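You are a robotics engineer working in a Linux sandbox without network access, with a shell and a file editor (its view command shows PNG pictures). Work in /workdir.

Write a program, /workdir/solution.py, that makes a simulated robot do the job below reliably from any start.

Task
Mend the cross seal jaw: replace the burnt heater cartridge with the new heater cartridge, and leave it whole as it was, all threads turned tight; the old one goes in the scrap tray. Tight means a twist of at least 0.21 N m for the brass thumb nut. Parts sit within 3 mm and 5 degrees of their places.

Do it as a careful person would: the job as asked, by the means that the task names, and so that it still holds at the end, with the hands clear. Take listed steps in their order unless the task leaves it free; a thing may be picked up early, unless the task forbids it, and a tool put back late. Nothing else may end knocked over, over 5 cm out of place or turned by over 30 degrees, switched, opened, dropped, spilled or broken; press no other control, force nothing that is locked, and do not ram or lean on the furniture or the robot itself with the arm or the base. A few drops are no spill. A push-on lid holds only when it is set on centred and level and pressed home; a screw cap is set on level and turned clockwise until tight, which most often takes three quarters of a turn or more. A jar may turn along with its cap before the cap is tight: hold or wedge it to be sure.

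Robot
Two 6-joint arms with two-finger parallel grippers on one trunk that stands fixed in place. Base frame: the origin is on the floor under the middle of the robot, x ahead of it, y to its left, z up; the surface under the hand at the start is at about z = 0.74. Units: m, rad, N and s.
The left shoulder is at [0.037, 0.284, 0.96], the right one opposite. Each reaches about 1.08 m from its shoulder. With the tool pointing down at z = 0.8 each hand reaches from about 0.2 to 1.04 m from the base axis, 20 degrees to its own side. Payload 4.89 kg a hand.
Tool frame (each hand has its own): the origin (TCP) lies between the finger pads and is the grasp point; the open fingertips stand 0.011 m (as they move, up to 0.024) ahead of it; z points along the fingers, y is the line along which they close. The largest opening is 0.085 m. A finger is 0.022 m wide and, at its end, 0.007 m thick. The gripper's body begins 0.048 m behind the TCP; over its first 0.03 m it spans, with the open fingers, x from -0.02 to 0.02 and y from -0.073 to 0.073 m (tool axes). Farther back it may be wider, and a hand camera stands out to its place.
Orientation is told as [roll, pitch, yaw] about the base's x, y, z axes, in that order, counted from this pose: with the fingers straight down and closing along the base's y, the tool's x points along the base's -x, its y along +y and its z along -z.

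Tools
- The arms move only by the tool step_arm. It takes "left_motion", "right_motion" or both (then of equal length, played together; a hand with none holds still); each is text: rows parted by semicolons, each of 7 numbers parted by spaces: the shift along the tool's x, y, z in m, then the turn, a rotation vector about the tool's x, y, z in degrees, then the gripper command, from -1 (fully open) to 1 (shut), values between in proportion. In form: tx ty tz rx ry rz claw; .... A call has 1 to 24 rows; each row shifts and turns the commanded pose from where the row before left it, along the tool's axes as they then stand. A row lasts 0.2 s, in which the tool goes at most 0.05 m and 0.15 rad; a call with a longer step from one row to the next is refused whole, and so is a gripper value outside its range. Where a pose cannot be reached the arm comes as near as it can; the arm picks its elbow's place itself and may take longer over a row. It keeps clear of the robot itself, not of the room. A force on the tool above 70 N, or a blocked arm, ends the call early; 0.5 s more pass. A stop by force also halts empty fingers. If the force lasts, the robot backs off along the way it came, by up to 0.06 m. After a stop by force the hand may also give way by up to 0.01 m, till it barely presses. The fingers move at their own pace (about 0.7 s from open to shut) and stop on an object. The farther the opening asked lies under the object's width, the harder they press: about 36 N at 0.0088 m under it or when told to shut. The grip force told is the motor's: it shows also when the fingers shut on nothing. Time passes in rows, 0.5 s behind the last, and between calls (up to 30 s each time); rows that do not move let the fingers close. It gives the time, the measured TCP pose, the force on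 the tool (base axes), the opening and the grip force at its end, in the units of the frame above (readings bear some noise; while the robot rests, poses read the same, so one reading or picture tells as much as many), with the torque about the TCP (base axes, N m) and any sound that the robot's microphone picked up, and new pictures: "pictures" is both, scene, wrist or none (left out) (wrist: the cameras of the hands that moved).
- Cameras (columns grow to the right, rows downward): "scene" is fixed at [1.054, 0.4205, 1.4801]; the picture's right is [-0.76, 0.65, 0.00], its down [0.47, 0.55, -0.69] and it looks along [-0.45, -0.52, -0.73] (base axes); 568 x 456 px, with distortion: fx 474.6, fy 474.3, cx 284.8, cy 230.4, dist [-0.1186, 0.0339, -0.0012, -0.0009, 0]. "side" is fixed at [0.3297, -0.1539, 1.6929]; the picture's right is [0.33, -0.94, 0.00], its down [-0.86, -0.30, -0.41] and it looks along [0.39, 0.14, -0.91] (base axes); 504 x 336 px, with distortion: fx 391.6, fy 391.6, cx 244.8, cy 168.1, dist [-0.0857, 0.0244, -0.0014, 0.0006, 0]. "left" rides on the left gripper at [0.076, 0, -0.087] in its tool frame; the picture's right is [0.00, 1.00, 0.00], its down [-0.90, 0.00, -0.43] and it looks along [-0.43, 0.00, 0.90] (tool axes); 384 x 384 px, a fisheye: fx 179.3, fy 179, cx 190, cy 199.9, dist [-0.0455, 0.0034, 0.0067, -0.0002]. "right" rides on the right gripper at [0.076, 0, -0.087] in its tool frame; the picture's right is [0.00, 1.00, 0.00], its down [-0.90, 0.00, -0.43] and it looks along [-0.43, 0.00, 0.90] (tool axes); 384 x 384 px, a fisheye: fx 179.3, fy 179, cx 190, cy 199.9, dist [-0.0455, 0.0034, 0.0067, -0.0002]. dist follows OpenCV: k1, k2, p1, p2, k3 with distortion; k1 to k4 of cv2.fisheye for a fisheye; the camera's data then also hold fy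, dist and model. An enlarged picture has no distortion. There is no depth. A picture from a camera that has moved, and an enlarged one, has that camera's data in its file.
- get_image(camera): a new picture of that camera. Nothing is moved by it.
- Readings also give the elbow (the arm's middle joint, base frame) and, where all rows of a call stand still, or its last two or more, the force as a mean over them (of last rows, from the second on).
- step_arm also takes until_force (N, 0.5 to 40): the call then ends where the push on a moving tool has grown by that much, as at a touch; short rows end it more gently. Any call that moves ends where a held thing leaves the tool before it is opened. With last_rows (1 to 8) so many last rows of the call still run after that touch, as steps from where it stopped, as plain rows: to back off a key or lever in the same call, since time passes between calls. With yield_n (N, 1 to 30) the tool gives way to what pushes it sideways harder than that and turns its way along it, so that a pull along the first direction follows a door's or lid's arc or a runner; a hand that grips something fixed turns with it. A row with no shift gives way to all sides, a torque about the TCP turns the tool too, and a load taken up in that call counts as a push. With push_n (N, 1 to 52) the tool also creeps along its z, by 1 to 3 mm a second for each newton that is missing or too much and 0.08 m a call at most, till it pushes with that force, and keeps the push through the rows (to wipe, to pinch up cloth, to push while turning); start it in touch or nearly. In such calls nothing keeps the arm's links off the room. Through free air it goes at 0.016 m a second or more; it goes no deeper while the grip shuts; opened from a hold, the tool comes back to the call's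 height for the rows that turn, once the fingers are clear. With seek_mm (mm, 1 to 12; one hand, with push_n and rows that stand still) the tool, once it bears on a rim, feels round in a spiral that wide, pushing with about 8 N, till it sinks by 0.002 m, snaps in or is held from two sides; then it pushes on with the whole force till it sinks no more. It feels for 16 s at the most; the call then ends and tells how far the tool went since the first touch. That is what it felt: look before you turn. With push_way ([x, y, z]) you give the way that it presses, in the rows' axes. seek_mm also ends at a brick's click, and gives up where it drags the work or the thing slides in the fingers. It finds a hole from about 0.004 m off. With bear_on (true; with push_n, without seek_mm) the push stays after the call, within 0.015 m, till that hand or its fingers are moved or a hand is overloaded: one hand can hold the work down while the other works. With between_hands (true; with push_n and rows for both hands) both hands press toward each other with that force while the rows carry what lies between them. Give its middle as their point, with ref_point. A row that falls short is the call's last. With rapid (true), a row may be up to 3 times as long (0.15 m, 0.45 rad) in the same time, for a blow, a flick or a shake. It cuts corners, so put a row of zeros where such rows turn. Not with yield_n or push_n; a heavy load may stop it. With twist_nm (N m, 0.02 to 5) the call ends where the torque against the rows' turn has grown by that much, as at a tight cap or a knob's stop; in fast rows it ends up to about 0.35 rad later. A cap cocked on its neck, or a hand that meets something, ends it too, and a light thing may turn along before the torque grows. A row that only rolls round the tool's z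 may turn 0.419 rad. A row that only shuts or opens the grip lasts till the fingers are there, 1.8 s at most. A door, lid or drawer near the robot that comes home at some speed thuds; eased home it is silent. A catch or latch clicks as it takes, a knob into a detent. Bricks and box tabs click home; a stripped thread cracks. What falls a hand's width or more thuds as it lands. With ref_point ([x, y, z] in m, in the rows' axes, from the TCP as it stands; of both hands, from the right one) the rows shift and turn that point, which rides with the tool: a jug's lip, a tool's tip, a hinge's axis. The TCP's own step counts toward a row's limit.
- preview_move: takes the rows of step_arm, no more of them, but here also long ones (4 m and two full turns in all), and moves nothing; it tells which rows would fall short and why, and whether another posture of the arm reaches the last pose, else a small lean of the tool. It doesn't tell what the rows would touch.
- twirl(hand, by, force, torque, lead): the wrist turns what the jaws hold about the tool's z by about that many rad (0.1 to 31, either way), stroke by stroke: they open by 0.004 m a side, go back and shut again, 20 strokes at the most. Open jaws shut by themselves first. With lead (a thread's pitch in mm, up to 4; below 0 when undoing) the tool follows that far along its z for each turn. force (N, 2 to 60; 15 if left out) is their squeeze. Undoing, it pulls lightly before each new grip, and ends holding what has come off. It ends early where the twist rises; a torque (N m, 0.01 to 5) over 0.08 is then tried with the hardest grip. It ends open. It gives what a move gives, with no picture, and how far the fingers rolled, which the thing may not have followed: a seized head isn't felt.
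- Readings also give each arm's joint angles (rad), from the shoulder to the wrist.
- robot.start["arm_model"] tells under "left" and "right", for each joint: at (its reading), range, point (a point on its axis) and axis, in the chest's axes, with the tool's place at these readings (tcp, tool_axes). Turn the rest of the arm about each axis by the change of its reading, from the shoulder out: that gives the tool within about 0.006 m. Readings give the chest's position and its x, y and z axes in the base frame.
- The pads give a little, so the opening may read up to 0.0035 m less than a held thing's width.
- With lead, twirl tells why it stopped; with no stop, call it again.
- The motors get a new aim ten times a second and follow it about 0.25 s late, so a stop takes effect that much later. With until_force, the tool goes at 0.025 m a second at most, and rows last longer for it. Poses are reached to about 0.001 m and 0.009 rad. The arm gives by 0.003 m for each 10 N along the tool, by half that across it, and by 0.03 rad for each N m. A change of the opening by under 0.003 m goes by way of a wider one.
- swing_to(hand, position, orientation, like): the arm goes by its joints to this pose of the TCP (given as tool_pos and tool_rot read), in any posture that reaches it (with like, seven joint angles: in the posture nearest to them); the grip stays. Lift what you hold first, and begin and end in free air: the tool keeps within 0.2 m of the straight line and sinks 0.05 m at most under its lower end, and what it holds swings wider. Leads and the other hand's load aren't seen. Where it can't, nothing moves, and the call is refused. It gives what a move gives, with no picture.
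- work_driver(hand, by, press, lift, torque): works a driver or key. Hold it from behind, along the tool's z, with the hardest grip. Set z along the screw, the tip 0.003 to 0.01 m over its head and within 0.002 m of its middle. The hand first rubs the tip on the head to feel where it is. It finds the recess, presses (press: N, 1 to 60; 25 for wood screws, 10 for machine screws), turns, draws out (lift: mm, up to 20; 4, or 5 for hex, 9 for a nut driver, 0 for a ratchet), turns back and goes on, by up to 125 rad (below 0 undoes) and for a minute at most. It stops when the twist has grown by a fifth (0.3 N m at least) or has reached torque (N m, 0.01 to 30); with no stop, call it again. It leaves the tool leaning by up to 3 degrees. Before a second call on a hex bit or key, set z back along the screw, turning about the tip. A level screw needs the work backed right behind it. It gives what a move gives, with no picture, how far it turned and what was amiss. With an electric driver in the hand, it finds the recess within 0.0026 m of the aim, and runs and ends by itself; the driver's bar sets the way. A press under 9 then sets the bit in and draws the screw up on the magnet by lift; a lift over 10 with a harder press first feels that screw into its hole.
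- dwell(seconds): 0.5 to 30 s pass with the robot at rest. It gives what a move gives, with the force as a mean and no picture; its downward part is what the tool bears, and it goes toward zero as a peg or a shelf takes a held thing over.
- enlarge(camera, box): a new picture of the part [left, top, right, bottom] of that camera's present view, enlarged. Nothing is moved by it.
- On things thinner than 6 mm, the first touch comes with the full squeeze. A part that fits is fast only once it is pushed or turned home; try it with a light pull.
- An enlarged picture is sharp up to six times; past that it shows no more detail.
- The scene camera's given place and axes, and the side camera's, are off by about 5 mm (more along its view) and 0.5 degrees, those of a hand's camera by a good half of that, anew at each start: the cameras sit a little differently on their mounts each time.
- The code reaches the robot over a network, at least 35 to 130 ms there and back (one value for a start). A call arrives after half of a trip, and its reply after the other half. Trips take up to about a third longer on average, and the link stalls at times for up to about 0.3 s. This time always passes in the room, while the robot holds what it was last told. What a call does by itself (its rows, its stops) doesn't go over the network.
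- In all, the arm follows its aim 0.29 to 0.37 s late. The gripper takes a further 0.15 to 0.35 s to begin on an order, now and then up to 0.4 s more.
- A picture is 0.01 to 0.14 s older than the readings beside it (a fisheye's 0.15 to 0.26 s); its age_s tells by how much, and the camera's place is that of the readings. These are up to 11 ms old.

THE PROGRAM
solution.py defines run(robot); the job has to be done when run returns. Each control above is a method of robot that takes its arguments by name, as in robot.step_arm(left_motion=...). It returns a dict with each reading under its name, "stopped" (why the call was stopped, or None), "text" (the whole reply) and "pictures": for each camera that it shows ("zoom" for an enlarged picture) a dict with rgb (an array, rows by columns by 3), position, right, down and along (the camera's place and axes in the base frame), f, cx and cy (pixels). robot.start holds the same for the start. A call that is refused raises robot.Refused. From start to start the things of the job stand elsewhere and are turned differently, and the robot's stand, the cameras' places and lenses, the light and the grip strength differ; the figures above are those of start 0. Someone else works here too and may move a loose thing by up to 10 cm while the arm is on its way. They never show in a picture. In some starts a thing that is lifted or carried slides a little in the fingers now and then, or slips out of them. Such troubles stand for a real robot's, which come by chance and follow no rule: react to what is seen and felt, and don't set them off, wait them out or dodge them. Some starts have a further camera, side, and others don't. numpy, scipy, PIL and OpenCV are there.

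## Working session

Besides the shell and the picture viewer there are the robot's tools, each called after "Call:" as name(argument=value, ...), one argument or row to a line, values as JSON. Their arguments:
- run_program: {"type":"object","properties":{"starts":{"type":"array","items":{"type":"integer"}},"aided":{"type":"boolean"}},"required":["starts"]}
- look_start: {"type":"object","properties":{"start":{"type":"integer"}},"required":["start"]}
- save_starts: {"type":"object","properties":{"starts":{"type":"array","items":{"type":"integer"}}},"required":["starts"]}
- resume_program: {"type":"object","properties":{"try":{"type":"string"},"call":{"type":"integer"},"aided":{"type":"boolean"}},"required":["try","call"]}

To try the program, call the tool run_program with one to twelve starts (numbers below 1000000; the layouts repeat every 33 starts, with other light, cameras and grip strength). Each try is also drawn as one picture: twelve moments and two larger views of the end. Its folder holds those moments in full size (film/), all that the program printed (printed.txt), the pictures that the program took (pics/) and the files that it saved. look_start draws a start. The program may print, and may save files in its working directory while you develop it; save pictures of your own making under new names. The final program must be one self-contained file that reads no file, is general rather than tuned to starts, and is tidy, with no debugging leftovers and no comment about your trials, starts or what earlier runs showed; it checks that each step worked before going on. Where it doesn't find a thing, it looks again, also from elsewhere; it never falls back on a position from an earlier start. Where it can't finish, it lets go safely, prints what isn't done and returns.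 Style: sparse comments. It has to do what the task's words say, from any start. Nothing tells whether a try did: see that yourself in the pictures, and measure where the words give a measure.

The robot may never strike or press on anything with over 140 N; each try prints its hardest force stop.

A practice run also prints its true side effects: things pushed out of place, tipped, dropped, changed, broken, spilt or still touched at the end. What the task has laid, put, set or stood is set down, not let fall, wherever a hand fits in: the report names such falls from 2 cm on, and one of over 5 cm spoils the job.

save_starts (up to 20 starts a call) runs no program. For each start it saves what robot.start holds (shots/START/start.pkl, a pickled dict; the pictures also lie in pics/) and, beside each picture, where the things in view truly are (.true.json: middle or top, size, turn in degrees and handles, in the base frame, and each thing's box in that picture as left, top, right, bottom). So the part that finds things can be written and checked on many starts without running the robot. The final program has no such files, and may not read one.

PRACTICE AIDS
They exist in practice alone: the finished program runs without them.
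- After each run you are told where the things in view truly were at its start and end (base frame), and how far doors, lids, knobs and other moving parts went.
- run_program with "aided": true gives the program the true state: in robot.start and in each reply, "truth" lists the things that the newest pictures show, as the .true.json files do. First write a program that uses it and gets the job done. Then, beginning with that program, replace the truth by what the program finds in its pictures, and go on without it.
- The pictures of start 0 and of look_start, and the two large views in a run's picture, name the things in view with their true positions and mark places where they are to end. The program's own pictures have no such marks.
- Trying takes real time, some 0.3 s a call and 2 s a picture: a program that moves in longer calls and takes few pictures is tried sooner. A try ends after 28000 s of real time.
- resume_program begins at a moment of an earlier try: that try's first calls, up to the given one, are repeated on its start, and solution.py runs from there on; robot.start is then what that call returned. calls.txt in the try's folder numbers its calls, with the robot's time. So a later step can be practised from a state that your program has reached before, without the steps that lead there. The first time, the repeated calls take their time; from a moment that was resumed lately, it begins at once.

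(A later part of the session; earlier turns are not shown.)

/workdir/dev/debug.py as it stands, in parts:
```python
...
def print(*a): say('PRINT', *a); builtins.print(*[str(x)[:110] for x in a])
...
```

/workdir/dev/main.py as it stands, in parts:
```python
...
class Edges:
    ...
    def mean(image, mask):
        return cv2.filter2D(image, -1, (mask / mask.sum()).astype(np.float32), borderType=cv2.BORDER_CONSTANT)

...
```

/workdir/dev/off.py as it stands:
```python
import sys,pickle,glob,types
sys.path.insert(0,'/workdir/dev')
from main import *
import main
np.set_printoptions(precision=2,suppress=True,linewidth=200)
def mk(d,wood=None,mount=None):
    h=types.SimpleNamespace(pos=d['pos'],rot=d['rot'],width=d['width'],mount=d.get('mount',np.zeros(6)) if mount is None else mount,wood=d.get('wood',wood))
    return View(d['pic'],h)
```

```bash
cd /workdir; awk '$2>400 && $2<460' runs/040_start2004/calls.txt | tr '\n' ';'; echo; ls runs/040_start2004/pics | tr '\n' ' '; cat dev/ms.py; cat dev/debug.py | head -120
```

```text
225 401.1 s step_arm;226 402.0 s step_arm;227 404.5 s step_arm;228 405.8 s step_arm;229 407.2 s step_arm;230 408.5 s step_arm;231 409.7 s step_arm;232 412.4 s step_arm;233 416.7 s step_arm;234 416.8 s enlarge;235 417.9 s step_arm;236 419.4 s step_arm;237 420.4 s step_arm;238 421.9 s step_arm;239 423.9 s step_arm;240 424.9 s step_arm;241 425.8 s step_arm;242 427.4 s step_arm;243 429.1 s step_arm;244 430.1 s step_arm;245 432.2 s step_arm;246 436.8 s step_arm;247 436.9 s enlarge;248 438.4 s step_arm;249 439.3 s step_arm;250 440.2 s step_arm;251 442.8 s step_arm;252 444.2 s step_arm;253 445.5 s step_arm;254 446.9 s step_arm;255 448.8 s step_arm;256 448.9 s enlarge;257 450.0 s step_arm;258 451.9 s step_arm;259 455.0 s step_arm;260 457.3 s step_arm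;
000_left.json 000_left.png 000_right.json 000_right.png 000_scene.json 000_scene.png 000_side.json 000_side.png 003_right.json 003_right.png 007_zoom.json 007_zoom.png 014_left.json 014_left.png 016_left.json 016_left.png 019_zoom.json 019_zoom.png 021_zoom.json 021_zoom.png 023_zoom.json 023_zoom.png 026_zoom.json 026_zoom.png 028_zoom.json 028_zoom.png 031_zoom.json 031_zoom.png 034_zoom.json 034_zoom.png 037_zoom.json 037_zoom.png 040_zoom.json 040_zoom.png 044_left.json 044_left.png 048_zoom.json 048_zoom.png 051_zoom.json 051_zoom.png 055_zoom.json 055_zoom.png 072_zoom.json 072_zoom.png 131_zoom.json 131_zoom.png 184_zoom.json 184_zoom.png 205_zoom.json 205_zoom.png 226_zoom.json 226_zoom.png 247_zoom.json 247_zoom.png 272_zoom.json 272_zoom.png 286_zoom.json 286_zoom.png 296_zoom.json 296_zoom.png 302_zoom.json 302_zoom.png 319_zoom.json 319_zoom.png 342_zoom.json 342_zoom.png 356_zoom.json 356_zoom.png 374_zoom.json 374_zoom.png 387_zoom.json 387_zoom.png 398_zoom.json 398_zoom.png 411_zoom.json 411_zoom.png 423_zoom.json 423_zoom.png 435_zoom.json 435_zoom.png 488_zoom.json 488_zoom.png 501_zoom.json 501_zoom.png 503_zoom.json 503_zoom.png 518_zoom.json 518_zoom.png 529_zoom.json 529_zoom.png 578_zoom.json 578_zoom.png # ms.py size cols run:view ...  plain contact sheet over several runs
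from off import *
size,cols=int(sys.argv[1]),int(sys.argv[2]); ims=[]; C={}
for a in sys.argv[3:]:
    r,i=a.split(':'); L=C.setdefault(r,pickle.load(open(glob.glob(f'runs/{r}/log.pkl')[0],'rb')))
    for j in i.split(','):
        im=cv2.resize(L['views'][int(j)]['pic']['rgb'],(size,size),interpolation=cv2.INTER_AREA); cv2.putText(im,r[9:]+':'+j,(3,14),0,0.5,(255,255,0),1); ims.append(im)
ims+=[ims[0]*0]*(-len(ims)%cols)
cv2.imwrite('view/a.png',np.vstack([np.hstack(ims[i:i+cols]) for i in range(0,len(ims),cols)])[...,::-1])


# ---- development hooks ----
import pickle, traceback
np.set_printoptions(precision=1, suppress=True, linewidth=220)
LOG = dict(views=[], fits=[])
NOW = dict(t=0, truth=[], reply={})
TRUE = {'jaw': 'jaw block', 'scrap tray': 'scrap tray', 'new cartridge': 'new heater', 'burnt cartridge': 'burnt heater', 'crimp bar': 'crimp bar', 'ceramic bush': 'bush', 'thumb nut': 'thumb nut'}
import builtins
FILE = open('log.txt', 'w')
def say(*a): builtins.print('%6.1f' % NOW['t'], *a, file=FILE, flush=True)
def print(*a): say('PRINT', *a); builtins.print(*[str(x)[:110] for x in a])
SEEN = {}
def watch(o, name):
    hands = [np.array(o[h + '_tool_pos']) for h in ('left', 'right') if h + '_tool_pos' in o]
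    if not hands: return
    groups = {}
    for t in o.get('truth') or []:
        if 'centre' in t: groups.setdefault(t['name'], []).append(t)
    for n, ts in groups.items():
        old = SEEN.setdefault(n, [])
        for t in ts:
            c = np.array(t['centre'])
            if not old or (len(old) < 2 and ('nut' in n or 'bush' in n) and norm(old[0][0] - c) > 0.05): old.append([c, t['tilt'], t['yaw']]); continue
            k = min(old, key=lambda e: norm(e[0] - c)); d = min(norm(h - c) for h in hands)
            if len(old) == 1 and norm(k[0] - c) > 0.004 and (d > 0.035 or c[2] < 0.75 and k[0][2] < 0.75): say('   MOVED', n, k[0] * 1000, k[2], '->', c * 1000, t['yaw'], 'tilt', t['tilt'], 'hand at %.0f mm' % (d * 1000), name)
            k[:] = c, t['tilt'], t['yaw']
class Spy:
    def __init__(s, robot): s.r = robot; s.start = robot.start; s.Refused = robot.Refused
    def __getattr__(s, name):
        def call(**kw):
            o = getattr(s.r, name)(**kw)
            NOW.update(t=o.get('t', NOW['t']), truth=o.get('truth') or [], reply=o)
            st = o.get('stopped') or ''; watch(o, name)
            if st and 'as much as was asked' not in st and 'torque' not in st and 'on nothing' not in st: say('   STOP', st[:150])
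            snd = [o[k] for k in o if 'sound' in k]
            if snd: say('   SOUND', snd)
            return o
        return call
def true_of(name, near):
    c = [t for t in NOW['truth'] if TRUE[name] in t['name'] and 'centre' in t]
    return min(c, key=lambda t: norm(np.array(t['centre'][:2]) - near[:2])) if c else None
def wrap(owner, name, after):
    f = getattr(owner, name)
    def g(*a, **k):
        r = f(*a, **k); after(r, *a, **k); return r
    setattr(owner, name, g)
def _view(r, v, pic, hand):
    v.id = len(LOG['views'])
    LOG['views'].append(dict(pic=pic, pos=hand.pos, rot=hand.rot, width=hand.width, mount=hand.mount, wood=hand.wood, side=hand.side, truth=NOW['truth'], t=NOW['t'], held=hand.held and hand.held.name))
wrap(View, '__init__', _view)
_fit = best_fit
def best_fit(view, kind, pose, *a, **k):
    r = _fit(view, kind, pose, *a, **k)
    if NOW.get('fitview') is not view or r[1] > NOW['fit'][1]: NOW['fit'] = r
    NOW['fitview'] = view
    LOG['fits'].append(dict(view=view.id, kind=[n for n, v in globals().items() if v is kind and n.isupper()][:1], start=pose, result=r)); return r
_cal = calibrate
def calibrate(views, pose):
    r = _cal(views, pose); say('mount', r[0][:3] * 1000, r[0][3:] * 1000, 'q %.2f' % r[2]); return r
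def _insp(r, job, hand, thing, pose, *a, **k):
    p, q = NOW['fit'][:2]; t = true_of(thing.name, p)
    e = '' if not t else 'err %s %.1f tilt %s' % (((p[:3] - t['centre']) * [1, 1, 0] @ hand.rot)[:2] * 1000, np.degrees(nearest(p[3] - np.radians(t['yaw']))) if thing.kind.length != thing.kind.width else 0, t['tilt'])
    say(' see v%d' % (len(LOG['views']) - 1), thing.name, '(%.3f %.3f %d)' % (p[0], p[1], np.degrees(p[3])), 'q %.2f' % q, 'moved %.1f' % (norm(p[:2] - pose[:2]) * 1000), e, '' if r is not None else 'REJECTED')
wrap(Job, 'inspect', _insp)
def inhand(hand):
    th = hand.held; t = th and true_of(th.name, hand.pos)
    return '' if not t else 'in hand %s tilt %s' % ((np.array(t['centre']) - hand.pos) @ hand.rot * 1000, t['tilt'])
wrap(Job, 'lift', lambda r, job, hand, thing: say(' lifted', thing.name, 'w', hand.width, 'off', hand.offset * 1000, inhand(hand)))
wrap(Job, 'sink', lambda r, job, hand, z, *a: say(' sink', r, 'dz %.1f' % ((hand.pos[2] - z) * 1000), 'F', hand.force, inhand(hand)))
wrap(Job, 'is_fast', lambda r, job, hand: say(' fast', r))
wrap(Job, 'set_down', lambda r, job, hand, pose, *a: say(' down', r, '(%.3f %.3f)' % tuple(pose[:2])))
wrap(Job, 'screw_down', lambda r, job, hand, *a: say(' tight z %.4f' % hand.pos[2]))
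wrap(Job, 'drag', lambda r, job, move: say(' dragged', move * 1000, job.dragged * 1000))
wrap(Job, 'height', lambda r, job, hand, pose, expected=None: say(' tap %.4f' % r, expected and '%+.1f' % ((r - expected) * 1000), 'F', hand.force))
wrap(Job, 'feel', lambda r, job, hand, thing: say(' felt', thing.name, None if r is None else r * [1000, 1000, 1000, 57.3], true_of(thing.name, thing.pose)))
wrap(Job, 'nudge', lambda r, job, hand, thing: say(' nudged', thing.name))
_fingers = Hand.fingers
def fingers(hand, opening):
    _fingers(hand, opening)
    if opening == 0 and hand.pos[2] < 0.77: say(' shut', hand.side, hand.pos * 1000, hand.width, hand.force)
Hand.fingers = fingers
_go = Hand.go
def go(hand, *a, **k):
    r = _go(hand, *a, **k)
    th = hand.held; t = th and true_of(th.name, hand.pos)
    if t:
        rel = (np.array(t['centre']) - hand.pos) @ hand.rot * 1000
        old = NOW.get('rel')
        if old and old[0] is th and (norm(rel - old[1]) > 2 or abs(t['tilt'] - old[2]) > 8): say('   SLID', th.name, old[1], '->', rel, 'tilt', t['tilt'], 'w', hand.width)
        NOW['rel'] = (th, rel, t['tilt'])
    elif not th: NOW['rel'] = None
    return r
Hand.go = go
_attempt = Job.attempt
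def attempt(job, step, *a):
    say('==', step.__name__, *[getattr(t, 'name', '') for t in a]); return _attempt(job, step, *a)
Job.attempt = attempt
_run = run
def run(robot):
    try: _run(Spy(robot))
    except Exception: builtins.print('CRASH', traceback.format_exc().strip().split('\n')[-1]); say(traceback.format_exc())
    finally:
        pickle.dump(LOG, open('log.pkl', 'wb'))
_let_go = Hand.let_go
def let_go(hand):
    if not hand.held and 0.037 < hand.width < 0.042: say(' end of drag F', hand.force, (hand.pos - hand.aim) * 1000)
    _let_go(hand)
Hand.let_go = let_go
_bear = Hand.bear
def bear(hand, depth=0.002):
    if not hand.held and 0.037 < hand.width < 0.042: say(' drag F', hand.force, (hand.pos - hand.aim) * 1000)
    _bear(hand, depth)
Hand.bear = bear
def _stood(r, job, hand, thing):
    hand.picture(); t = true_of(thing.name, thing.pose)
    say(' stood', thing.name, 'fallen', thing.fallen, thing.pose * [1000, 1000, 1000, 57.3], t and (np.array(t['centre']) * 1000, t['tilt'], t['yaw']))
wrap(Job, 'stand_up', _stood)
wrap(Job, 'is_inverted', lambda r, job, hand, nut: say(' inverted', r))
```

```bash
cd /workdir; python3 - <<'EOF'
import cv2, numpy as np, glob, json
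ims=[]
for r in ('040_start2004','040_start2011'):
    fs=sorted(glob.glob(f'runs/{r}/pics/*_zoom.png'))
    sel=[]
    for f in fs:
        im=cv2.imread(f); b,g,rr=[im[...,i].astype(float) for i in range(3)]
        j=json.load(open(f[:-4]+'.json'))
        if j['position'][1]<-0.1 and j['position'][0]>0.7: sel.append(f)
    print(r,sel)
    for f in (sel+[sel[-1]]*4)[:4]:
        im=cv2.resize(cv2.imread(f),(320,320)); cv2.putText(im,f[-27:],(3,14),0,0.45,(0,255,255),1); ims.append(im)
cv2.imwrite('view/a.png',np.vstack([np.hstack(ims[:4]),np.hstack(ims[4:])]))
EOF
grep -h "MOVED scrap" runs/03[0-9]*/log.txt | head -20
```

```text
040_start2004 ['runs/040_start2004/pics/007_zoom.png', 'runs/040_start2004/pics/286_zoom.png', 'runs/040_start2004/pics/296_zoom.png']
040_start2011 ['runs/040_start2011/pics/007_zoom.png', 'runs/040_start2011/pics/266_zoom.png', 'runs/040_start2011/pics/275_zoom.png']
```

View /workdir/view/a.png

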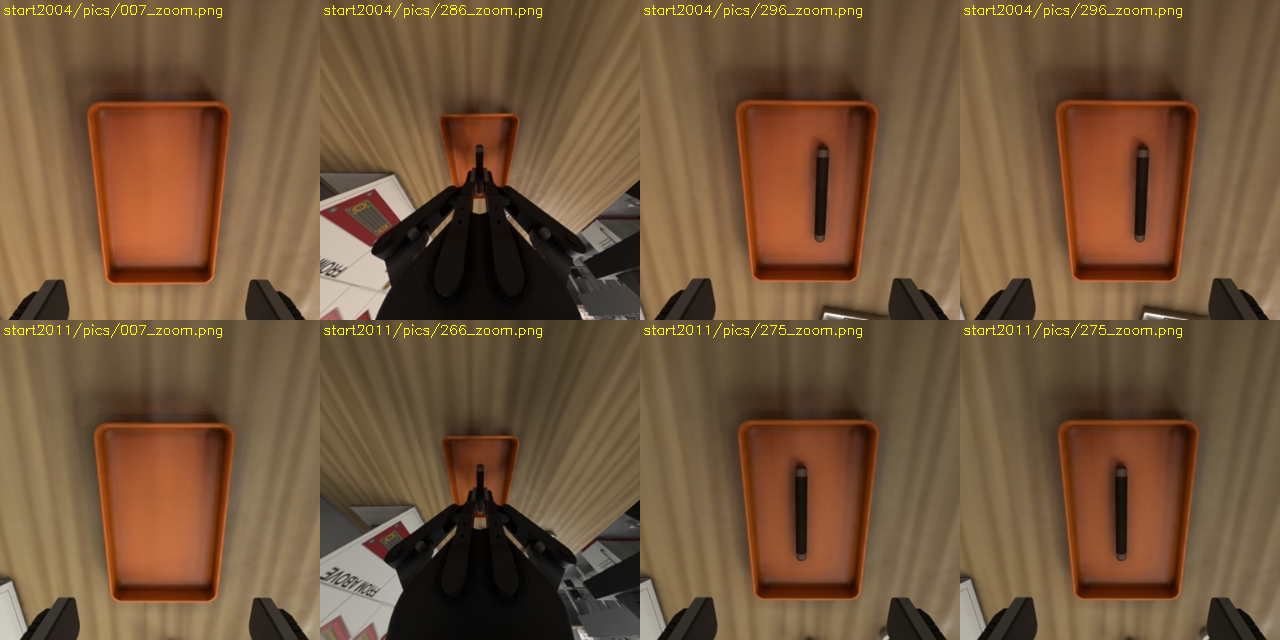

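```bash
cd /workdir; python3 - <<'EOF'
import pickle,glob,numpy as np
res=[]
for f in sorted(glob.glob('runs/0[23]*/log.pkl')):
    try: L=pickle.load(open(f,'rb'))
    except Exception as e: continue
    o=[]
    for v in L['views']:
        T=v['truth']; j=[t for t in T if 'jaw block' in t['name'] and 'centre' in t]; c=[t for t in T if 'new heater' in t['name'] and 'centre' in t]
        b=[t for t in T if 'crimp' in t['name'] and 'centre' in t]
        if j and c and b and abs(c[0]['centre'][2]-0.7785)<0.001 and abs(b[0]['centre'][2]-0.784)<0.001:
            a=np.radians(j[0]['yaw']); d=np.array(c[0]['centre'][:2])-j[0]['centre'][:2]
            o.append([d@[np.cos(a),np.sin(a)],d@[-np.sin(a),np.cos(a)]])
    if o: res.append((f[5:18],*(np.mean(o,0)*1000).round(1),len(o)))
a=np.array([r[1:3] for r in res]); print(len(a)); print(np.sort(a[:,0])); print(np.sort(a[:,1]))
print(j[0],c[0] if c else '')
EOF
python3 - <<'EOF'
import cv2, numpy as np, glob
ims=[]
for s in range(2000,2012):
    f=sorted(glob.glob(f'/workdir/runs/040_start{s}/film/*.png'))[-1]
    im=cv2.imread(f); h,w=im.shape[:2]
    im=cv2.resize(im,(420,336)); cv2.putText(im,str(s),(3,16),0,0.6,(0,255,255),2); ims.append(im)
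cv2.imwrite('/workdir/view/a.png',np.vstack([np.hstack(ims[i:i+4]) for i in (0,4,8)]))
EOF
```

```text
32
[-1.9 -1.  -0.9 -0.7 -0.7 -0.5 -0.4 -0.3 -0.2 -0.2 -0.1 -0.1  0.   0.
  0.   0.   0.   0.7  0.8  0.9  1.   1.   1.   1.   1.   1.   1.   1.
  1.2  1.3  1.3  2. ]
[-1.  -1.  -1.  -0.9 -0.7 -0.7 -0.6 -0.6 -0.5 -0.3  0.  -0.   0.   0.
  0.   0.   0.   0.   0.   0.1  0.2  0.2  0.4  0.4  0.6  0.7  0.8  0.9
  0.9  1.   1.   1.4]
{'name': 'spare jaw block', 'centre': [0.876, 0.131, 0.78], 'size': [0.22, 0.09, 0.08], 'yaw': -84.0, 'tilt': 0, 'foot_top_z': [0.74, 0.82]} {'name': 'new heater cartridge', 'centre': [0.739, 0.069, 0.746], 'size': [0.1, 0.012, 0.012], 'yaw': 77.0, 'tilt': 0, 'foot_top_z': [0.74, 0.752]}
```

View /workdir/view/a.png

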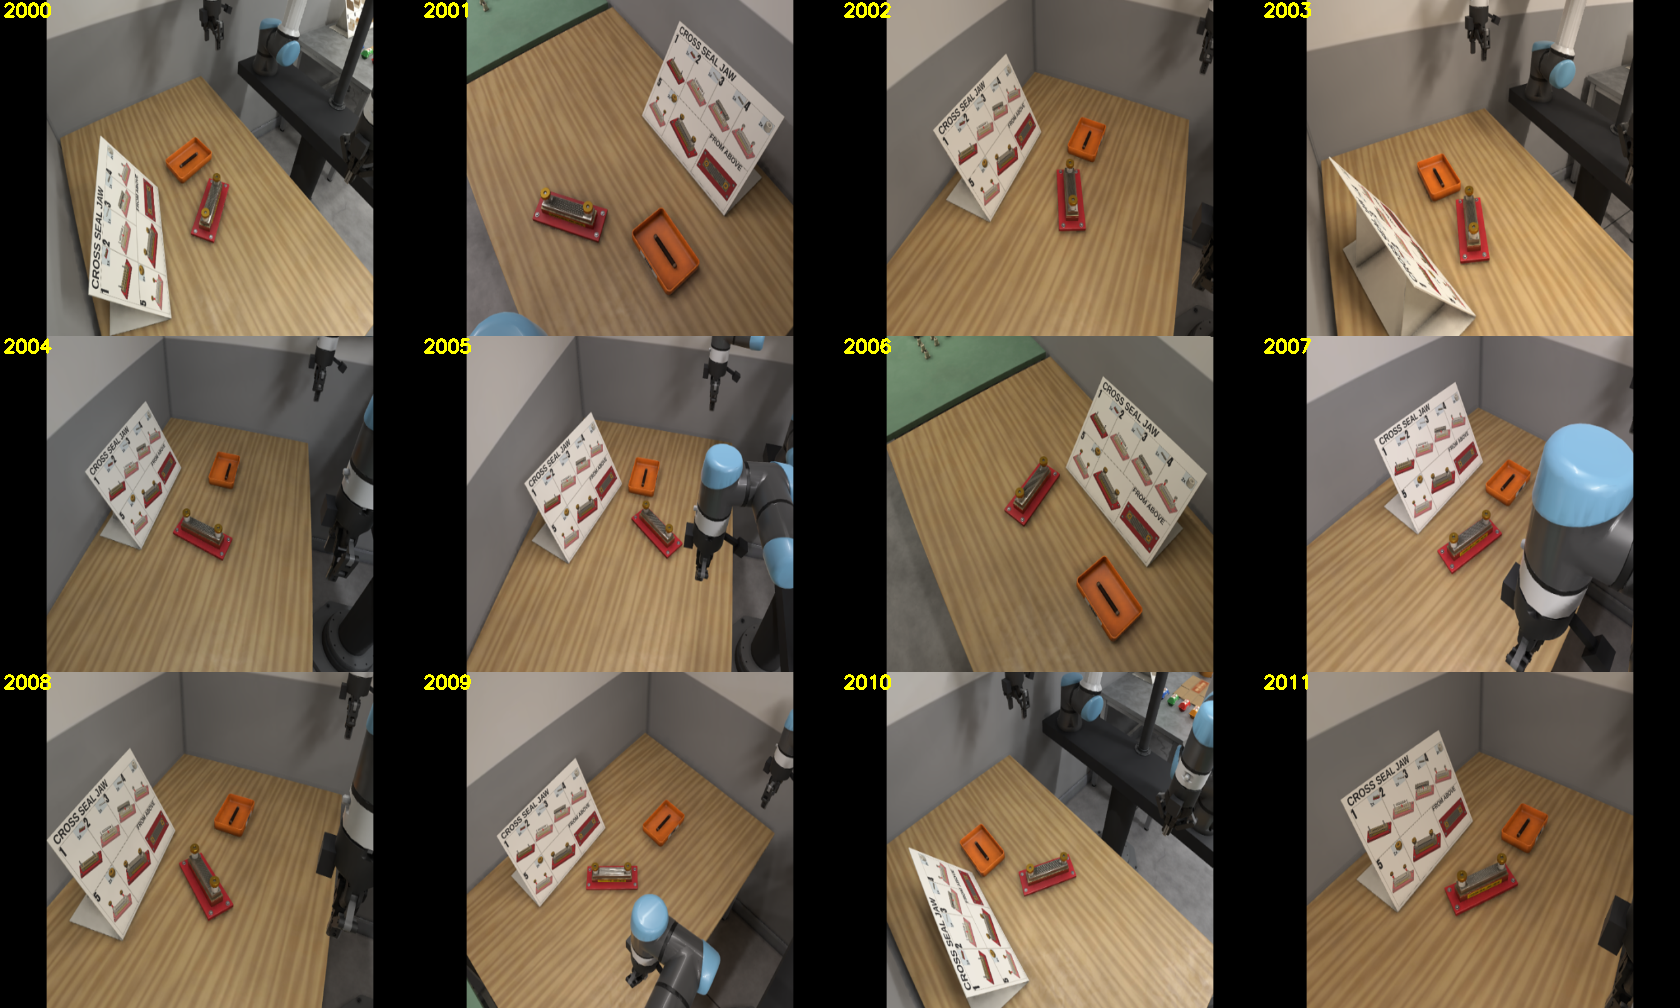

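Call:
run_program(
  starts=[2012,2013,2014,2015,2016,2017,2018,2019,2020,2021,2022,2023],
)

```text
start 2012: the program ran to its end; ended at 670 s after 423 calls; force stops 0; side effects: jaw nut on the floor; picture: runs/041_start2012/film.png
truly, at the start (base frame, m): spare jaw block middle [0.671, 0.079, 0.78], turned -118.0 degrees; new heater cartridge middle [0.522, 0.192, 0.746], turned -58.0 degrees; ribbed crimp bar middle [0.671, 0.079, 0.784], turned -118.0 degrees; ceramic bush middle [0.703, 0.139, 0.798], turned -118.0 degrees; ceramic bush middle [0.64, 0.019, 0.798], turned -118.0 degrees; brass thumb nut middle [0.703, 0.139, 0.814], turned -118.0 degrees; brass thumb nut middle [0.64, 0.019, 0.814], turned -118.0 degrees; scrap tray top [0.745, -0.2, 0.744], turned -90.0 degrees; scrap tray middle [0.745, -0.2, 0.756], turned -90.0 degrees
truly, at the end (base frame, m): spare jaw block middle [0.671, 0.079, 0.78], turned -118.0 degrees; new heater cartridge middle [0.672, 0.08, 0.779], turned 62.0 degrees; ribbed crimp bar middle [0.671, 0.079, 0.784], turned -118.0 degrees; ceramic bush middle [0.703, 0.139, 0.798], turned -117.0 degrees; ceramic bush middle [0.639, 0.019, 0.798], turned -126.0 degrees; brass thumb nut middle [0.75, 0.23, 0.748], turned 1.0 degrees; brass thumb nut middle [1.18, -0.322, 0.014], turned -15.0 degrees; burnt heater cartridge middle [0.746, -0.202, 0.75], turned -90.0 degrees; scrap tray top [0.746, -0.2, 0.744], turned -90.0 degrees; scrap tray middle [0.746, -0.2, 0.756], turned -90.0 degrees
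the thumb nut slipped out of the fingers; trying again
the fingers missed the thumb nut; trying again
Stopped: the thumb nut was not found. Not done: fit the thumb nut; fit the thumb nut; put the jaw back where it stood; take the hands away.

start 2013: the program ran to its end; ended at 838 s after 462 calls; force stops 0; side effects: none; picture: runs/041_start2013/film.png
truly, at the start (base frame, m): spare jaw block middle [0.658, 0.058, 0.78], turned -164.0 degrees; new heater cartridge middle [0.725, 0.19, 0.746], turned -22.0 degrees; ribbed crimp bar middle [0.658, 0.058, 0.784], turned -164.0 degrees; ceramic bush middle [0.723, 0.077, 0.798], turned -164.0 degrees; ceramic bush middle [0.592, 0.04, 0.798], turned -164.0 degrees; brass thumb nut middle [0.723, 0.077, 0.814], turned -164.0 degrees; brass thumb nut middle [0.592, 0.04, 0.814], turned -164.0 degrees; scrap tray top [0.795, -0.2, 0.744], turned -90.0 degrees; scrap tray middle [0.795, -0.2, 0.756], turned -90.0 degrees
truly, at the end (base frame, m): spare jaw block middle [0.657, 0.059, 0.78], turned -164.0 degrees; new heater cartridge middle [0.658, 0.059, 0.779], turned 16.0 degrees; ribbed crimp bar middle [0.658, 0.058, 0.784], turned -164.0 degrees; ceramic bush middle [0.722, 0.077, 0.798], turned -164.0 degrees; ceramic bush middle [0.592, 0.041, 0.798], turned -165.0 degrees; brass thumb nut middle [0.723, 0.077, 0.814], turned 21.0 degrees; brass thumb nut middle [0.592, 0.04, 0.814], turned 22.0 degrees; burnt heater cartridge middle [0.8, -0.202, 0.75], turned -90.0 degrees; scrap tray top [0.795, -0.2, 0.744], turned -90.0 degrees
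Done: the new cartridge is in, both nuts are tight, the burnt one is in the scrap tray.

start 2014: the program ran to its end; ended at 1023 s after 566 calls; force stops 0; side effects: none; picture: runs/041_start2014/film.png
truly, at the start (base frame, m): spare jaw block middle [0.878, 0.053, 0.78], turned -88.0 degrees; new heater cartridge middle [0.841, 0.251, 0.746], turned 32.0 degrees; ribbed crimp bar middle [0.878, 0.053, 0.784], turned -88.0 degrees; ceramic bush middle [0.875, 0.121, 0.798], turned -88.0 degrees; ceramic bush middle [0.881, -0.015, 0.798], turned -88.0 degrees; brass thumb nut middle [0.875, 0.121, 0.814], turned -88.0 degrees; brass thumb nut middle [0.881, -0.015, 0.814], turned -88.0 degrees; scrap tray top [0.945, -0.25, 0.744], turned -90.0 degrees; scrap tray middle [0.945, -0.25, 0.756], turned -90.0 degrees
truly, at the end (base frame, m): spare jaw block middle [0.871, 0.055, 0.78], turned -88.0 degrees; new heater cartridge middle [0.871, 0.055, 0.779], turned 92.0 degrees; ribbed crimp bar middle [0.871, 0.055, 0.784], turned -88.0 degrees; ceramic bush middle [0.869, 0.123, 0.798], turned -88.0 degrees; ceramic bush middle [0.874, -0.012, 0.798], turned -88.0 degrees; brass thumb nut middle [0.869, 0.123, 0.814], turned 101.0 degrees; brass thumb nut middle [0.874, -0.013, 0.814], turned 99.0 degrees; burnt heater cartridge middle [0.945, -0.25, 0.75], turned 91.0 degrees; scrap tray top [0.945, -0.25, 0.744], turned -90.0 degrees
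the fingers missed the burnt cartridge; trying again
Done: the new cartridge is in, both nuts are tight, the burnt one is in the scrap tray.

start 2015: the program ran to its end; ended at 964 s after 552 calls; force stops 0; side effects: none; picture: runs/041_start2015/film.png
truly, at the start (base frame, m): spare jaw block middle [0.871, -0.044, 0.78], turned -131.0 degrees; new heater cartridge middle [0.775, 0.228, 0.746], turned 105.0 degrees; ribbed crimp bar middle [0.871, -0.044, 0.784], turned -131.0 degrees; ceramic bush middle [0.916, 0.007, 0.798], turned -131.0 degrees; ceramic bush middle [0.826, -0.095, 0.798], turned -131.0 degrees; brass thumb nut middle [0.916, 0.007, 0.814], turned -131.0 degrees; brass thumb nut middle [0.826, -0.095, 0.814], turned -131.0 degrees; scrap tray top [0.895, -0.3, 0.744], turned -90.0 degrees
truly, at the end (base frame, m): spare jaw block middle [0.859, -0.039, 0.78], turned -131.0 degrees; new heater cartridge middle [0.86, -0.04, 0.779], turned -131.0 degrees; ribbed crimp bar middle [0.86, -0.04, 0.784], turned -131.0 degrees; ceramic bush middle [0.904, 0.011, 0.798], turned -131.0 degrees; ceramic bush middle [0.814, -0.091, 0.798], turned -132.0 degrees; brass thumb nut middle [0.904, 0.011, 0.814], turned 55.0 degrees; brass thumb nut middle [0.814, -0.09, 0.814], turned 56.0 degrees; burnt heater cartridge middle [0.896, -0.303, 0.75], turned -90.0 degrees; scrap tray top [0.895, -0.3, 0.744], turned -90.0 degrees
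Done: the new cartridge is in, both nuts are tight, the burnt one is in the scrap tray.

start 2016: the program ran to its end; ended at 818 s after 471 calls; force stops 0; side effects: none; picture: runs/041_start2016/film.png
truly, at the start (base frame, m): spare jaw block middle [0.673, 0.019, 0.78], turned -133.0 degrees; new heater cartridge middle [0.582, 0.231, 0.746], turned -167.0 degrees; ribbed crimp bar middle [0.673, 0.019, 0.784], turned -133.0 degrees; ceramic bush middle [0.719, 0.069, 0.798], turned -133.0 degrees; ceramic bush middle [0.627, -0.031, 0.798], turned -133.0 degrees; brass thumb nut middle [0.719, 0.069, 0.814], turned -133.0 degrees; brass thumb nut middle [0.627, -0.031, 0.814], turned -133.0 degrees; scrap tray top [0.795, -0.25, 0.744], turned -90.0 degrees; scrap tray middle [0.795, -0.25, 0.756], turned -90.0 degrees
truly, at the end (base frame, m): spare jaw block middle [0.673, 0.019, 0.78], turned -133.0 degrees; new heater cartridge middle [0.672, 0.018, 0.779], turned -133.0 degrees; ribbed crimp bar middle [0.672, 0.019, 0.784], turned -133.0 degrees; ceramic bush middle [0.719, 0.069, 0.798], turned -133.0 degrees; ceramic bush middle [0.627, -0.031, 0.798], turned -133.0 degrees; brass thumb nut middle [0.719, 0.069, 0.814], turned 57.0 degrees; brass thumb nut middle [0.627, -0.031, 0.814], turned 56.0 degrees; burnt heater cartridge middle [0.799, -0.255, 0.75], turned -90.0 degrees; scrap tray top [0.795, -0.25, 0.744], turned -90.0 degrees
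Done: the new cartridge is in, both nuts are tight, the burnt one is in the scrap tray.

start 2017: the program ran to its end; ended at 863 s after 487 calls; force stops 0; side effects: none; picture: runs/041_start2017/film.png
truly, at the start (base frame, m): spare jaw block middle [0.904, 0.22, 0.78], turned -113.0 degrees; new heater cartridge middle [0.82, 0.045, 0.746], turned 173.0 degrees; ribbed crimp bar middle [0.904, 0.22, 0.784], turned -113.0 degrees; ceramic bush middle [0.931, 0.282, 0.798], turned -113.0 degrees; ceramic bush middle [0.877, 0.157, 0.798], turned -113.0 degrees; brass thumb nut middle [0.931, 0.282, 0.814], turned -113.0 degrees; brass thumb nut middle [0.877, 0.157, 0.814], turned -113.0 degrees; scrap tray top [0.858, -0.152, 0.744], turned -39.0 degrees; scrap tray middle [0.858, -0.152, 0.756], turned -39.0 degrees
truly, at the end (base frame, m): spare jaw block middle [0.904, 0.22, 0.78], turned -113.0 degrees; new heater cartridge middle [0.902, 0.219, 0.778], turned -113.0 degrees; ribbed crimp bar middle [0.904, 0.219, 0.784], turned -113.0 degrees; ceramic bush middle [0.931, 0.282, 0.798], turned -114.0 degrees; ceramic bush middle [0.877, 0.158, 0.798], turned -113.0 degrees; brass thumb nut middle [0.931, 0.282, 0.814], turned 67.0 degrees; brass thumb nut middle [0.877, 0.157, 0.814], turned 73.0 degrees; burnt heater cartridge middle [0.856, -0.15, 0.75], turned 141.0 degrees; scrap tray top [0.858, -0.152, 0.744], turned -39.0 degrees
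Done: the new cartridge is in, both nuts are tight, the burnt one is in the scrap tray.

start 2018: the program ran to its end; ended at 1273 s after 729 calls; force stops 0; side effects: none; picture: runs/041_start2018/film.png
truly, at the start (base frame, m): spare jaw block middle [0.708, 0.211, 0.78], turned -45.0 degrees; new heater cartridge middle [0.707, 0.447, 0.746], turned 142.0 degrees; ribbed crimp bar middle [0.708, 0.211, 0.784], turned -45.0 degrees; ceramic bush middle [0.66, 0.259, 0.798], turned -45.0 degrees; ceramic bush middle [0.756, 0.162, 0.798], turned -45.0 degrees; brass thumb nut middle [0.66, 0.259, 0.814], turned -45.0 degrees; brass thumb nut middle [0.756, 0.162, 0.814], turned -45.0 degrees; scrap tray top [0.706, -0.039, 0.744], turned 179.0 degrees; scrap tray middle [0.706, -0.039, 0.756], turned 179.0 degrees
truly, at the end (base frame, m): spare jaw block middle [0.708, 0.212, 0.78], turned -45.0 degrees; new heater cartridge middle [0.707, 0.212, 0.779], turned 135.0 degrees; ribbed crimp bar middle [0.708, 0.212, 0.784], turned -45.0 degrees; ceramic bush middle [0.66, 0.259, 0.798], turned -45.0 degrees; ceramic bush middle [0.756, 0.163, 0.798], turned -109.0 degrees; brass thumb nut middle [0.66, 0.26, 0.814], turned 136.0 degrees; brass thumb nut middle [0.756, 0.164, 0.814], turned -178.0 degrees; burnt heater cartridge middle [0.705, -0.042, 0.751], turned -2.0 degrees; scrap tray top [0.706, -0.04, 0.744], turned 179.0 degrees
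the new cartridge slipped out of the fingers; trying again
the thumb nut slipped out of the fingers; trying again
the fingers missed the thumb nut; trying again
the fingers missed the thumb nut; trying again
the fingers missed the thumb nut; trying again
the fingers missed the thumb nut; trying again
the fingers missed the thumb nut; trying again
the fingers missed the thumb nut; trying again
the fingers missed the thumb nut; trying again
Done: the new cartridge is in, both nuts are tight, the burnt one is in the scrap tray.

start 2019: the program ran to its end; ended at 862 s after 498 calls; force stops 0; side effects: none; picture: runs/041_start2019/film.png
truly, at the start (base frame, m): spare jaw block middle [0.765, 0.068, 0.78], turned -111.0 degrees; new heater cartridge middle [0.847, 0.354, 0.746], turned 88.0 degrees; ribbed crimp bar middle [0.765, 0.068, 0.784], turned -111.0 degrees; ceramic bush middle [0.789, 0.131, 0.798], turned -111.0 degrees; ceramic bush middle [0.741, 0.004, 0.798], turned -111.0 degrees; brass thumb nut middle [0.789, 0.131, 0.814], turned -111.0 degrees; brass thumb nut middle [0.741, 0.004, 0.814], turned -111.0 degrees; scrap tray top [0.745, -0.2, 0.744], turned -90.0 degrees; scrap tray middle [0.745, -0.2, 0.756], turned -90.0 degrees
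truly, at the end (base frame, m): spare jaw block middle [0.765, 0.068, 0.78], turned -111.0 degrees; new heater cartridge middle [0.765, 0.067, 0.778], turned 69.0 degrees; ribbed crimp bar middle [0.765, 0.067, 0.784], turned -111.0 degrees; ceramic bush middle [0.789, 0.131, 0.798], turned -112.0 degrees; ceramic bush middle [0.741, 0.005, 0.798], turned -111.0 degrees; brass thumb nut middle [0.79, 0.131, 0.814], turned 73.0 degrees; brass thumb nut middle [0.741, 0.004, 0.814], turned 72.0 degrees; burnt heater cartridge middle [0.746, -0.202, 0.75], turned -90.0 degrees; scrap tray top [0.745, -0.2, 0.744], turned -90.0 degrees; scrap tray middle [0.745, -0.2, 0.756], turned -90.0 degrees
the crimp bar slipped out of the fingers; trying again
Done: the new cartridge is in, both nuts are tight, the burnt one is in the scrap tray.

start 2020: the program ran to its end; ended at 874 s after 498 calls; force stops 0; side effects: none; picture: runs/041_start2020/film.png
truly, at the start (base frame, m): spare jaw block middle [0.876, 0.131, 0.78], turned -84.0 degrees; new heater cartridge middle [0.74, 0.071, 0.746], turned 77.0 degrees; ribbed crimp bar middle [0.876, 0.131, 0.784], turned -84.0 degrees; ceramic bush middle [0.868, 0.199, 0.798], turned -84.0 degrees; ceramic bush middle [0.884, 0.064, 0.798], turned -84.0 degrees; brass thumb nut middle [0.868, 0.199, 0.814], turned -84.0 degrees; brass thumb nut middle [0.884, 0.064, 0.814], turned -84.0 degrees; scrap tray top [0.845, -0.2, 0.744], turned -90.0 degrees; scrap tray middle [0.845, -0.2, 0.756], turned -90.0 degrees
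truly, at the end (base frame, m): spare jaw block middle [0.876, 0.131, 0.78], turned -83.0 degrees; new heater cartridge middle [0.876, 0.132, 0.779], turned -83.0 degrees; ribbed crimp bar middle [0.876, 0.131, 0.784], turned -83.0 degrees; ceramic bush middle [0.868, 0.198, 0.798], turned -83.0 degrees; ceramic bush middle [0.883, 0.064, 0.798], turned -83.0 degrees; brass thumb nut middle [0.868, 0.199, 0.814], turned 96.0 degrees; brass thumb nut middle [0.884, 0.064, 0.814], turned 99.0 degrees; burnt heater cartridge middle [0.844, -0.204, 0.75], turned 90.0 degrees; scrap tray top [0.845, -0.2, 0.744], turned -90.0 degrees
the fingers missed the burnt cartridge; trying again
Done: the new cartridge is in, both nuts are tight, the burnt one is in the scrap tray.

start 2021: the program ran to its end; ended at 968 s after 553 calls; force stops 0; side effects: none; picture: runs/041_start2021/film.png
truly, at the start (base frame, m): spare jaw block middle [0.633, 0.138, 0.78], turned -74.0 degrees; new heater cartridge middle [0.761, 0.178, 0.746], turned -93.0 degrees; ribbed crimp bar middle [0.633, 0.138, 0.784], turned -74.0 degrees; ceramic bush middle [0.614, 0.203, 0.798], turned -74.0 degrees; ceramic bush middle [0.651, 0.072, 0.798], turned -74.0 degrees; brass thumb nut middle [0.614, 0.203, 0.814], turned -74.0 degrees; brass thumb nut middle [0.651, 0.072, 0.814], turned -74.0 degrees; scrap tray top [0.745, -0.2, 0.744], turned -90.0 degrees; scrap tray middle [0.745, -0.2, 0.756], turned -90.0 degrees
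truly, at the end (base frame, m): spare jaw block middle [0.632, 0.138, 0.78], turned -74.0 degrees; new heater cartridge middle [0.632, 0.139, 0.779], turned 106.0 degrees; ribbed crimp bar middle [0.632, 0.138, 0.784], turned -75.0 degrees; ceramic bush middle [0.614, 0.203, 0.798], turned -75.0 degrees; ceramic bush middle [0.651, 0.073, 0.798], turned -74.0 degrees; brass thumb nut middle [0.614, 0.203, 0.814], turned 114.0 degrees; brass thumb nut middle [0.65, 0.072, 0.814], turned 107.0 degrees; burnt heater cartridge middle [0.748, -0.204, 0.75], turned 90.0 degrees; scrap tray top [0.745, -0.2, 0.744], turned -90.0 degrees; scrap tray middle [0.745, -0.2, 0.756], turned -90.0 degrees
the crimp bar slipped out of the fingers; trying again
the fingers met something on the way to the crimp bar; trying again
Done: the new cartridge is in, both nuts are tight, the burnt one is in the scrap tray.

start 2022: the program ran to its end; ended at 859 s after 487 calls; force stops 0; side effects: none; picture: runs/041_start2022/film.png
truly, at the start (base frame, m): spare jaw block middle [0.808, 0.164, 0.78], turned -76.0 degrees; new heater cartridge middle [0.87, 0.401, 0.746], turned -29.0 degrees; ribbed crimp bar middle [0.808, 0.164, 0.784], turned -76.0 degrees; ceramic bush middle [0.791, 0.23, 0.798], turned -76.0 degrees; ceramic bush middle [0.824, 0.098, 0.798], turned -76.0 degrees; brass thumb nut middle [0.791, 0.23, 0.814], turned -76.0 degrees; brass thumb nut middle [0.824, 0.098, 0.814], turned -76.0 degrees; scrap tray top [0.845, -0.2, 0.744], turned -90.0 degrees; scrap tray middle [0.845, -0.2, 0.756], turned -90.0 degrees
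truly, at the end (base frame, m): spare jaw block middle [0.807, 0.164, 0.78], turned -76.0 degrees; new heater cartridge middle [0.807, 0.164, 0.779], turned -76.0 degrees; ribbed crimp bar middle [0.807, 0.164, 0.784], turned -77.0 degrees; ceramic bush middle [0.791, 0.23, 0.798], turned -76.0 degrees; ceramic bush middle [0.823, 0.098, 0.798], turned -76.0 degrees; brass thumb nut middle [0.791, 0.23, 0.814], turned 110.0 degrees; brass thumb nut middle [0.823, 0.098, 0.814], turned 108.0 degrees; burnt heater cartridge middle [0.862, -0.203, 0.751], turned 90.0 degrees; scrap tray top [0.849, -0.2, 0.744], turned -90.0 degrees
Done: the new cartridge is in, both nuts are tight, the burnt one is in the scrap tray.

start 2023: the program ran to its end; ended at 838 s after 501 calls; force stops 0; side effects: none; picture: runs/041_start2023/film.png
truly, at the start (base frame, m): spare jaw block middle [0.711, 0.092, 0.78], turned -96.0 degrees; new heater cartridge middle [0.832, 0.206, 0.746], turned 44.0 degrees; ribbed crimp bar middle [0.711, 0.092, 0.784], turned -96.0 degrees; ceramic bush middle [0.718, 0.159, 0.798], turned -96.0 degrees; ceramic bush middle [0.704, 0.024, 0.798], turned -96.0 degrees; brass thumb nut middle [0.718, 0.159, 0.814], turned -96.0 degrees; brass thumb nut middle [0.704, 0.024, 0.814], turned -96.0 degrees; scrap tray top [0.845, -0.2, 0.744], turned -90.0 degrees
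truly, at the end (base frame, m): spare jaw block middle [0.711, 0.092, 0.78], turned -96.0 degrees; new heater cartridge middle [0.711, 0.092, 0.779], turned 84.0 degrees; ribbed crimp bar middle [0.711, 0.092, 0.784], turned -96.0 degrees; ceramic bush middle [0.719, 0.159, 0.798], turned -80.0 degrees; ceramic bush middle [0.704, 0.024, 0.798], turned -95.0 degrees; brass thumb nut middle [0.718, 0.159, 0.814], turned 84.0 degrees; brass thumb nut middle [0.704, 0.024, 0.814], turned 94.0 degrees; burnt heater cartridge middle [0.844, -0.204, 0.75], turned -90.0 degrees; scrap tray top [0.845, -0.2, 0.744], turned -90.0 degrees
Done: the new cartridge is in, both nuts are tight, the burnt one is in the scrap tray.
```

View /workdir/runs/041_start2012/film.png

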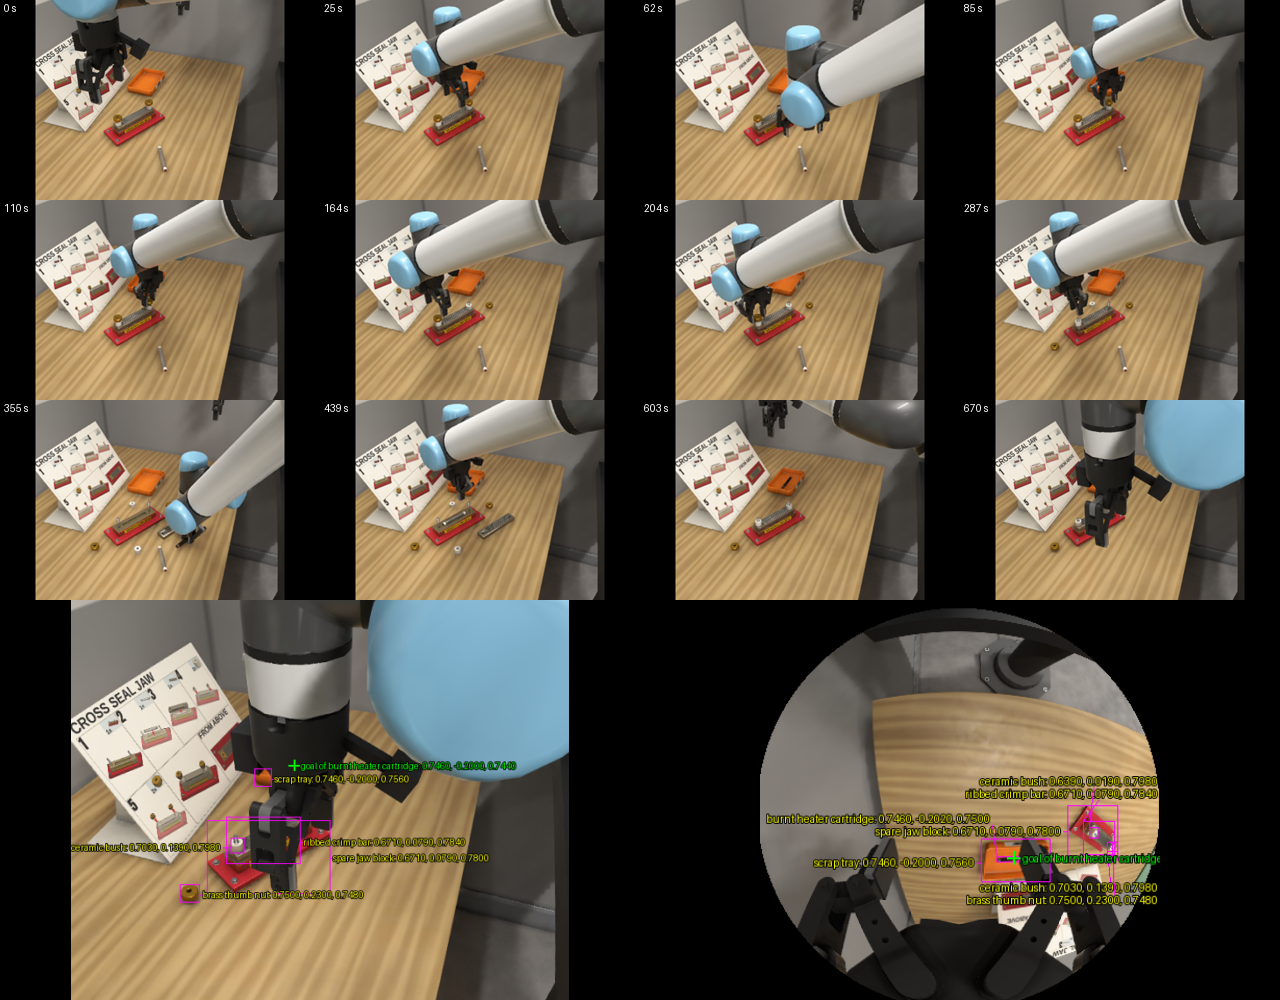

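```bash
cd /workdir; ls runs/041_start2012/pics/*.png | xargs -n1 basename | tr '\n' ' '; echo; grep -v step_arm runs/041_start2012/calls.txt | tail -50 | tr '\n' ';'; echo; cat runs/041_start2012/printed.txt;  ls runs/041_start2018/pics/*.png | xargs -n1 basename | tr '\n' ' '; grep -v step_arm runs/041_start2018/calls.txt | tail -70 | tr '\n' ';'
```

```text
000_left.png 000_right.png 000_scene.png 000_side.png 003_right.png 007_zoom.png 014_left.png 016_left.png 020_zoom.png 022_zoom.png 026_zoom.png 028_zoom.png 031_zoom.png 033_zoom.png 037_zoom.png 039_zoom.png 043_zoom.png 047_left.png 051_zoom.png 053_zoom.png 057_zoom.png 114_zoom.png 168_zoom.png 186_zoom.png 205_zoom.png 224_zoom.png 250_zoom.png 264_zoom.png 274_zoom.png 280_zoom.png 294_zoom.png 318_zoom.png 329_zoom.png 346_zoom.png 357_zoom.png 368_zoom.png 380_zoom.png 392_zoom.png 407_zoom.png 421_zoom.png 423_zoom.png 426_left.png 428_left.png 430_left.png 433_left.png 435_left.png 437_left.png 440_zoom.png 450_zoom.png 454_zoom.png 457_zoom.png 467_zoom.png 470_zoom.png 
3 3.9 s get_image;6 9.0 s enlarge;11 17.7 s get_image;13 20.2 s get_image;16 25.2 s enlarge;18 27.1 s enlarge;21 30.6 s enlarge;23 33.1 s enlarge;25 35.9 s enlarge;27 38.3 s enlarge;30 42.1 s enlarge;32 44.5 s enlarge;35 49.0 s enlarge;38 54.2 s get_image;41 62.1 s enlarge;43 64.0 s enlarge;46 68.9 s enlarge;90 163.8 s enlarge;136 261.2 s enlarge;153 284.1 s enlarge;170 307.0 s enlarge;188 332.1 s enlarge;212 366.6 s enlarge;225 384.9 s enlarge;234 396.5 s enlarge;240 406.9 s enlarge;253 425.0 s enlarge;276 455.6 s enlarge;286 468.7 s enlarge;302 490.8 s enlarge;313 505.1 s enlarge;323 517.9 s enlarge;335 532.6 s enlarge;346 546.8 s enlarge;361 565.5 s enlarge;374 586.9 s enlarge;376 588.8 s enlarge;379 594.7 s get_image;381 597.3 s get_image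;383 600.0 s get_image;385 603.4 s get_image;387 607.6 s get_image;389 611.0 s get_image;392 615.2 s enlarge;402 634.9 s enlarge;405 638.5 s enlarge;408 642.2 s enlarge;418 661.8 s enlarge;421 665.5 s enlarge;
the thumb nut slipped out of the fingers; trying again
the fingers missed the thumb nut; trying again
Stopped: the thumb nut was not found. Not done: fit the thumb nut; fit the thumb nut; put the jaw back where it stood; take the hands away.
000_left.png 000_right.png 000_scene.png 000_side.png 003_right.png 006_zoom.png 011_left.png 013_left.png 017_zoom.png 019_zoom.png 023_zoom.png 025_zoom.png 028_zoom.png 030_zoom.png 034_zoom.png 036_zoom.png 040_zoom.png 044_left.png 048_zoom.png 050_zoom.png 052_zoom.png 111_zoom.png 165_zoom.png 185_zoom.png 204_zoom.png 225_zoom.png 245_zoom.png 257_zoom.png 267_zoom.png 270_zoom.png 287_zoom.png 290_left.png 294_zoom.png 296_zoom.png 307_zoom.png 333_zoom.png 346_zoom.png 363_zoom.png 374_zoom.png 385_zoom.png 398_zoom.png 409_zoom.png 424_zoom.png 475_zoom.png 488_zoom.png 508_zoom.png 522_zoom.png 540_zoom.png 555_zoom.png 573_zoom.png 588_zoom.png 603_zoom.png 605_zoom.png 609_left.png 611_zoom.png 613_zoom.png 663_zoom.png 671_zoom.png 692_zoom.png 694_zoom.png 709_zoom.png 726_zoom.png 736_zoom.png 3 3.5 s get_image;5 7.4 s enlarge;9 15.3 s get_image;11 17.9 s get_image;14 23.5 s enlarge;16 25.6 s enlarge;19 29.1 s enlarge;21 31.7 s enlarge;23 34.6 s enlarge;25 37.2 s enlarge;28 41.1 s enlarge;30 43.6 s enlarge;33 48.4 s enlarge;36 53.9 s get_image;39 62.2 s enlarge;41 64.2 s enlarge;43 67.1 s enlarge;88 167.1 s enlarge;134 269.4 s enlarge;152 294.8 s enlarge;169 319.2 s enlarge;189 348.2 s enlarge;208 374.4 s enlarge;219 390.6 s enlarge;228 403.2 s enlarge;231 409.6 s enlarge;247 432.6 s enlarge;250 437.2 s get_image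;253 444.2 s enlarge;255 446.3 s enlarge;266 461.6 s enlarge;290 494.1 s enlarge;303 511.7 s enlarge;319 535.2 s enlarge;329 549.0 s enlarge;340 564.0 s enlarge;352 580.1 s enlarge;363 596.7 s enlarge;377 616.3 s enlarge;413 713.9 s twirl;425 732.2 s enlarge;438 752.1 s enlarge;457 786.5 s enlarge;470 806.9 s enlarge;488 839.3 s enlarge;502 861.1 s enlarge;520 892.6 s enlarge;534 914.6 s enlarge;549 937.1 s enlarge;551 939.1 s enlarge;554 944.6 s get_image;556 947.8 s enlarge;558 951.4 s enlarge;607 1038.5 s enlarge;614 1052.7 s enlarge;635 1084.1 s enlarge;637 1087.1 s enlarge;651 1115.2 s enlarge;668 1139.2 s enlarge;678 1154.3 s enlarge;717 1254.6 s twirl;
```

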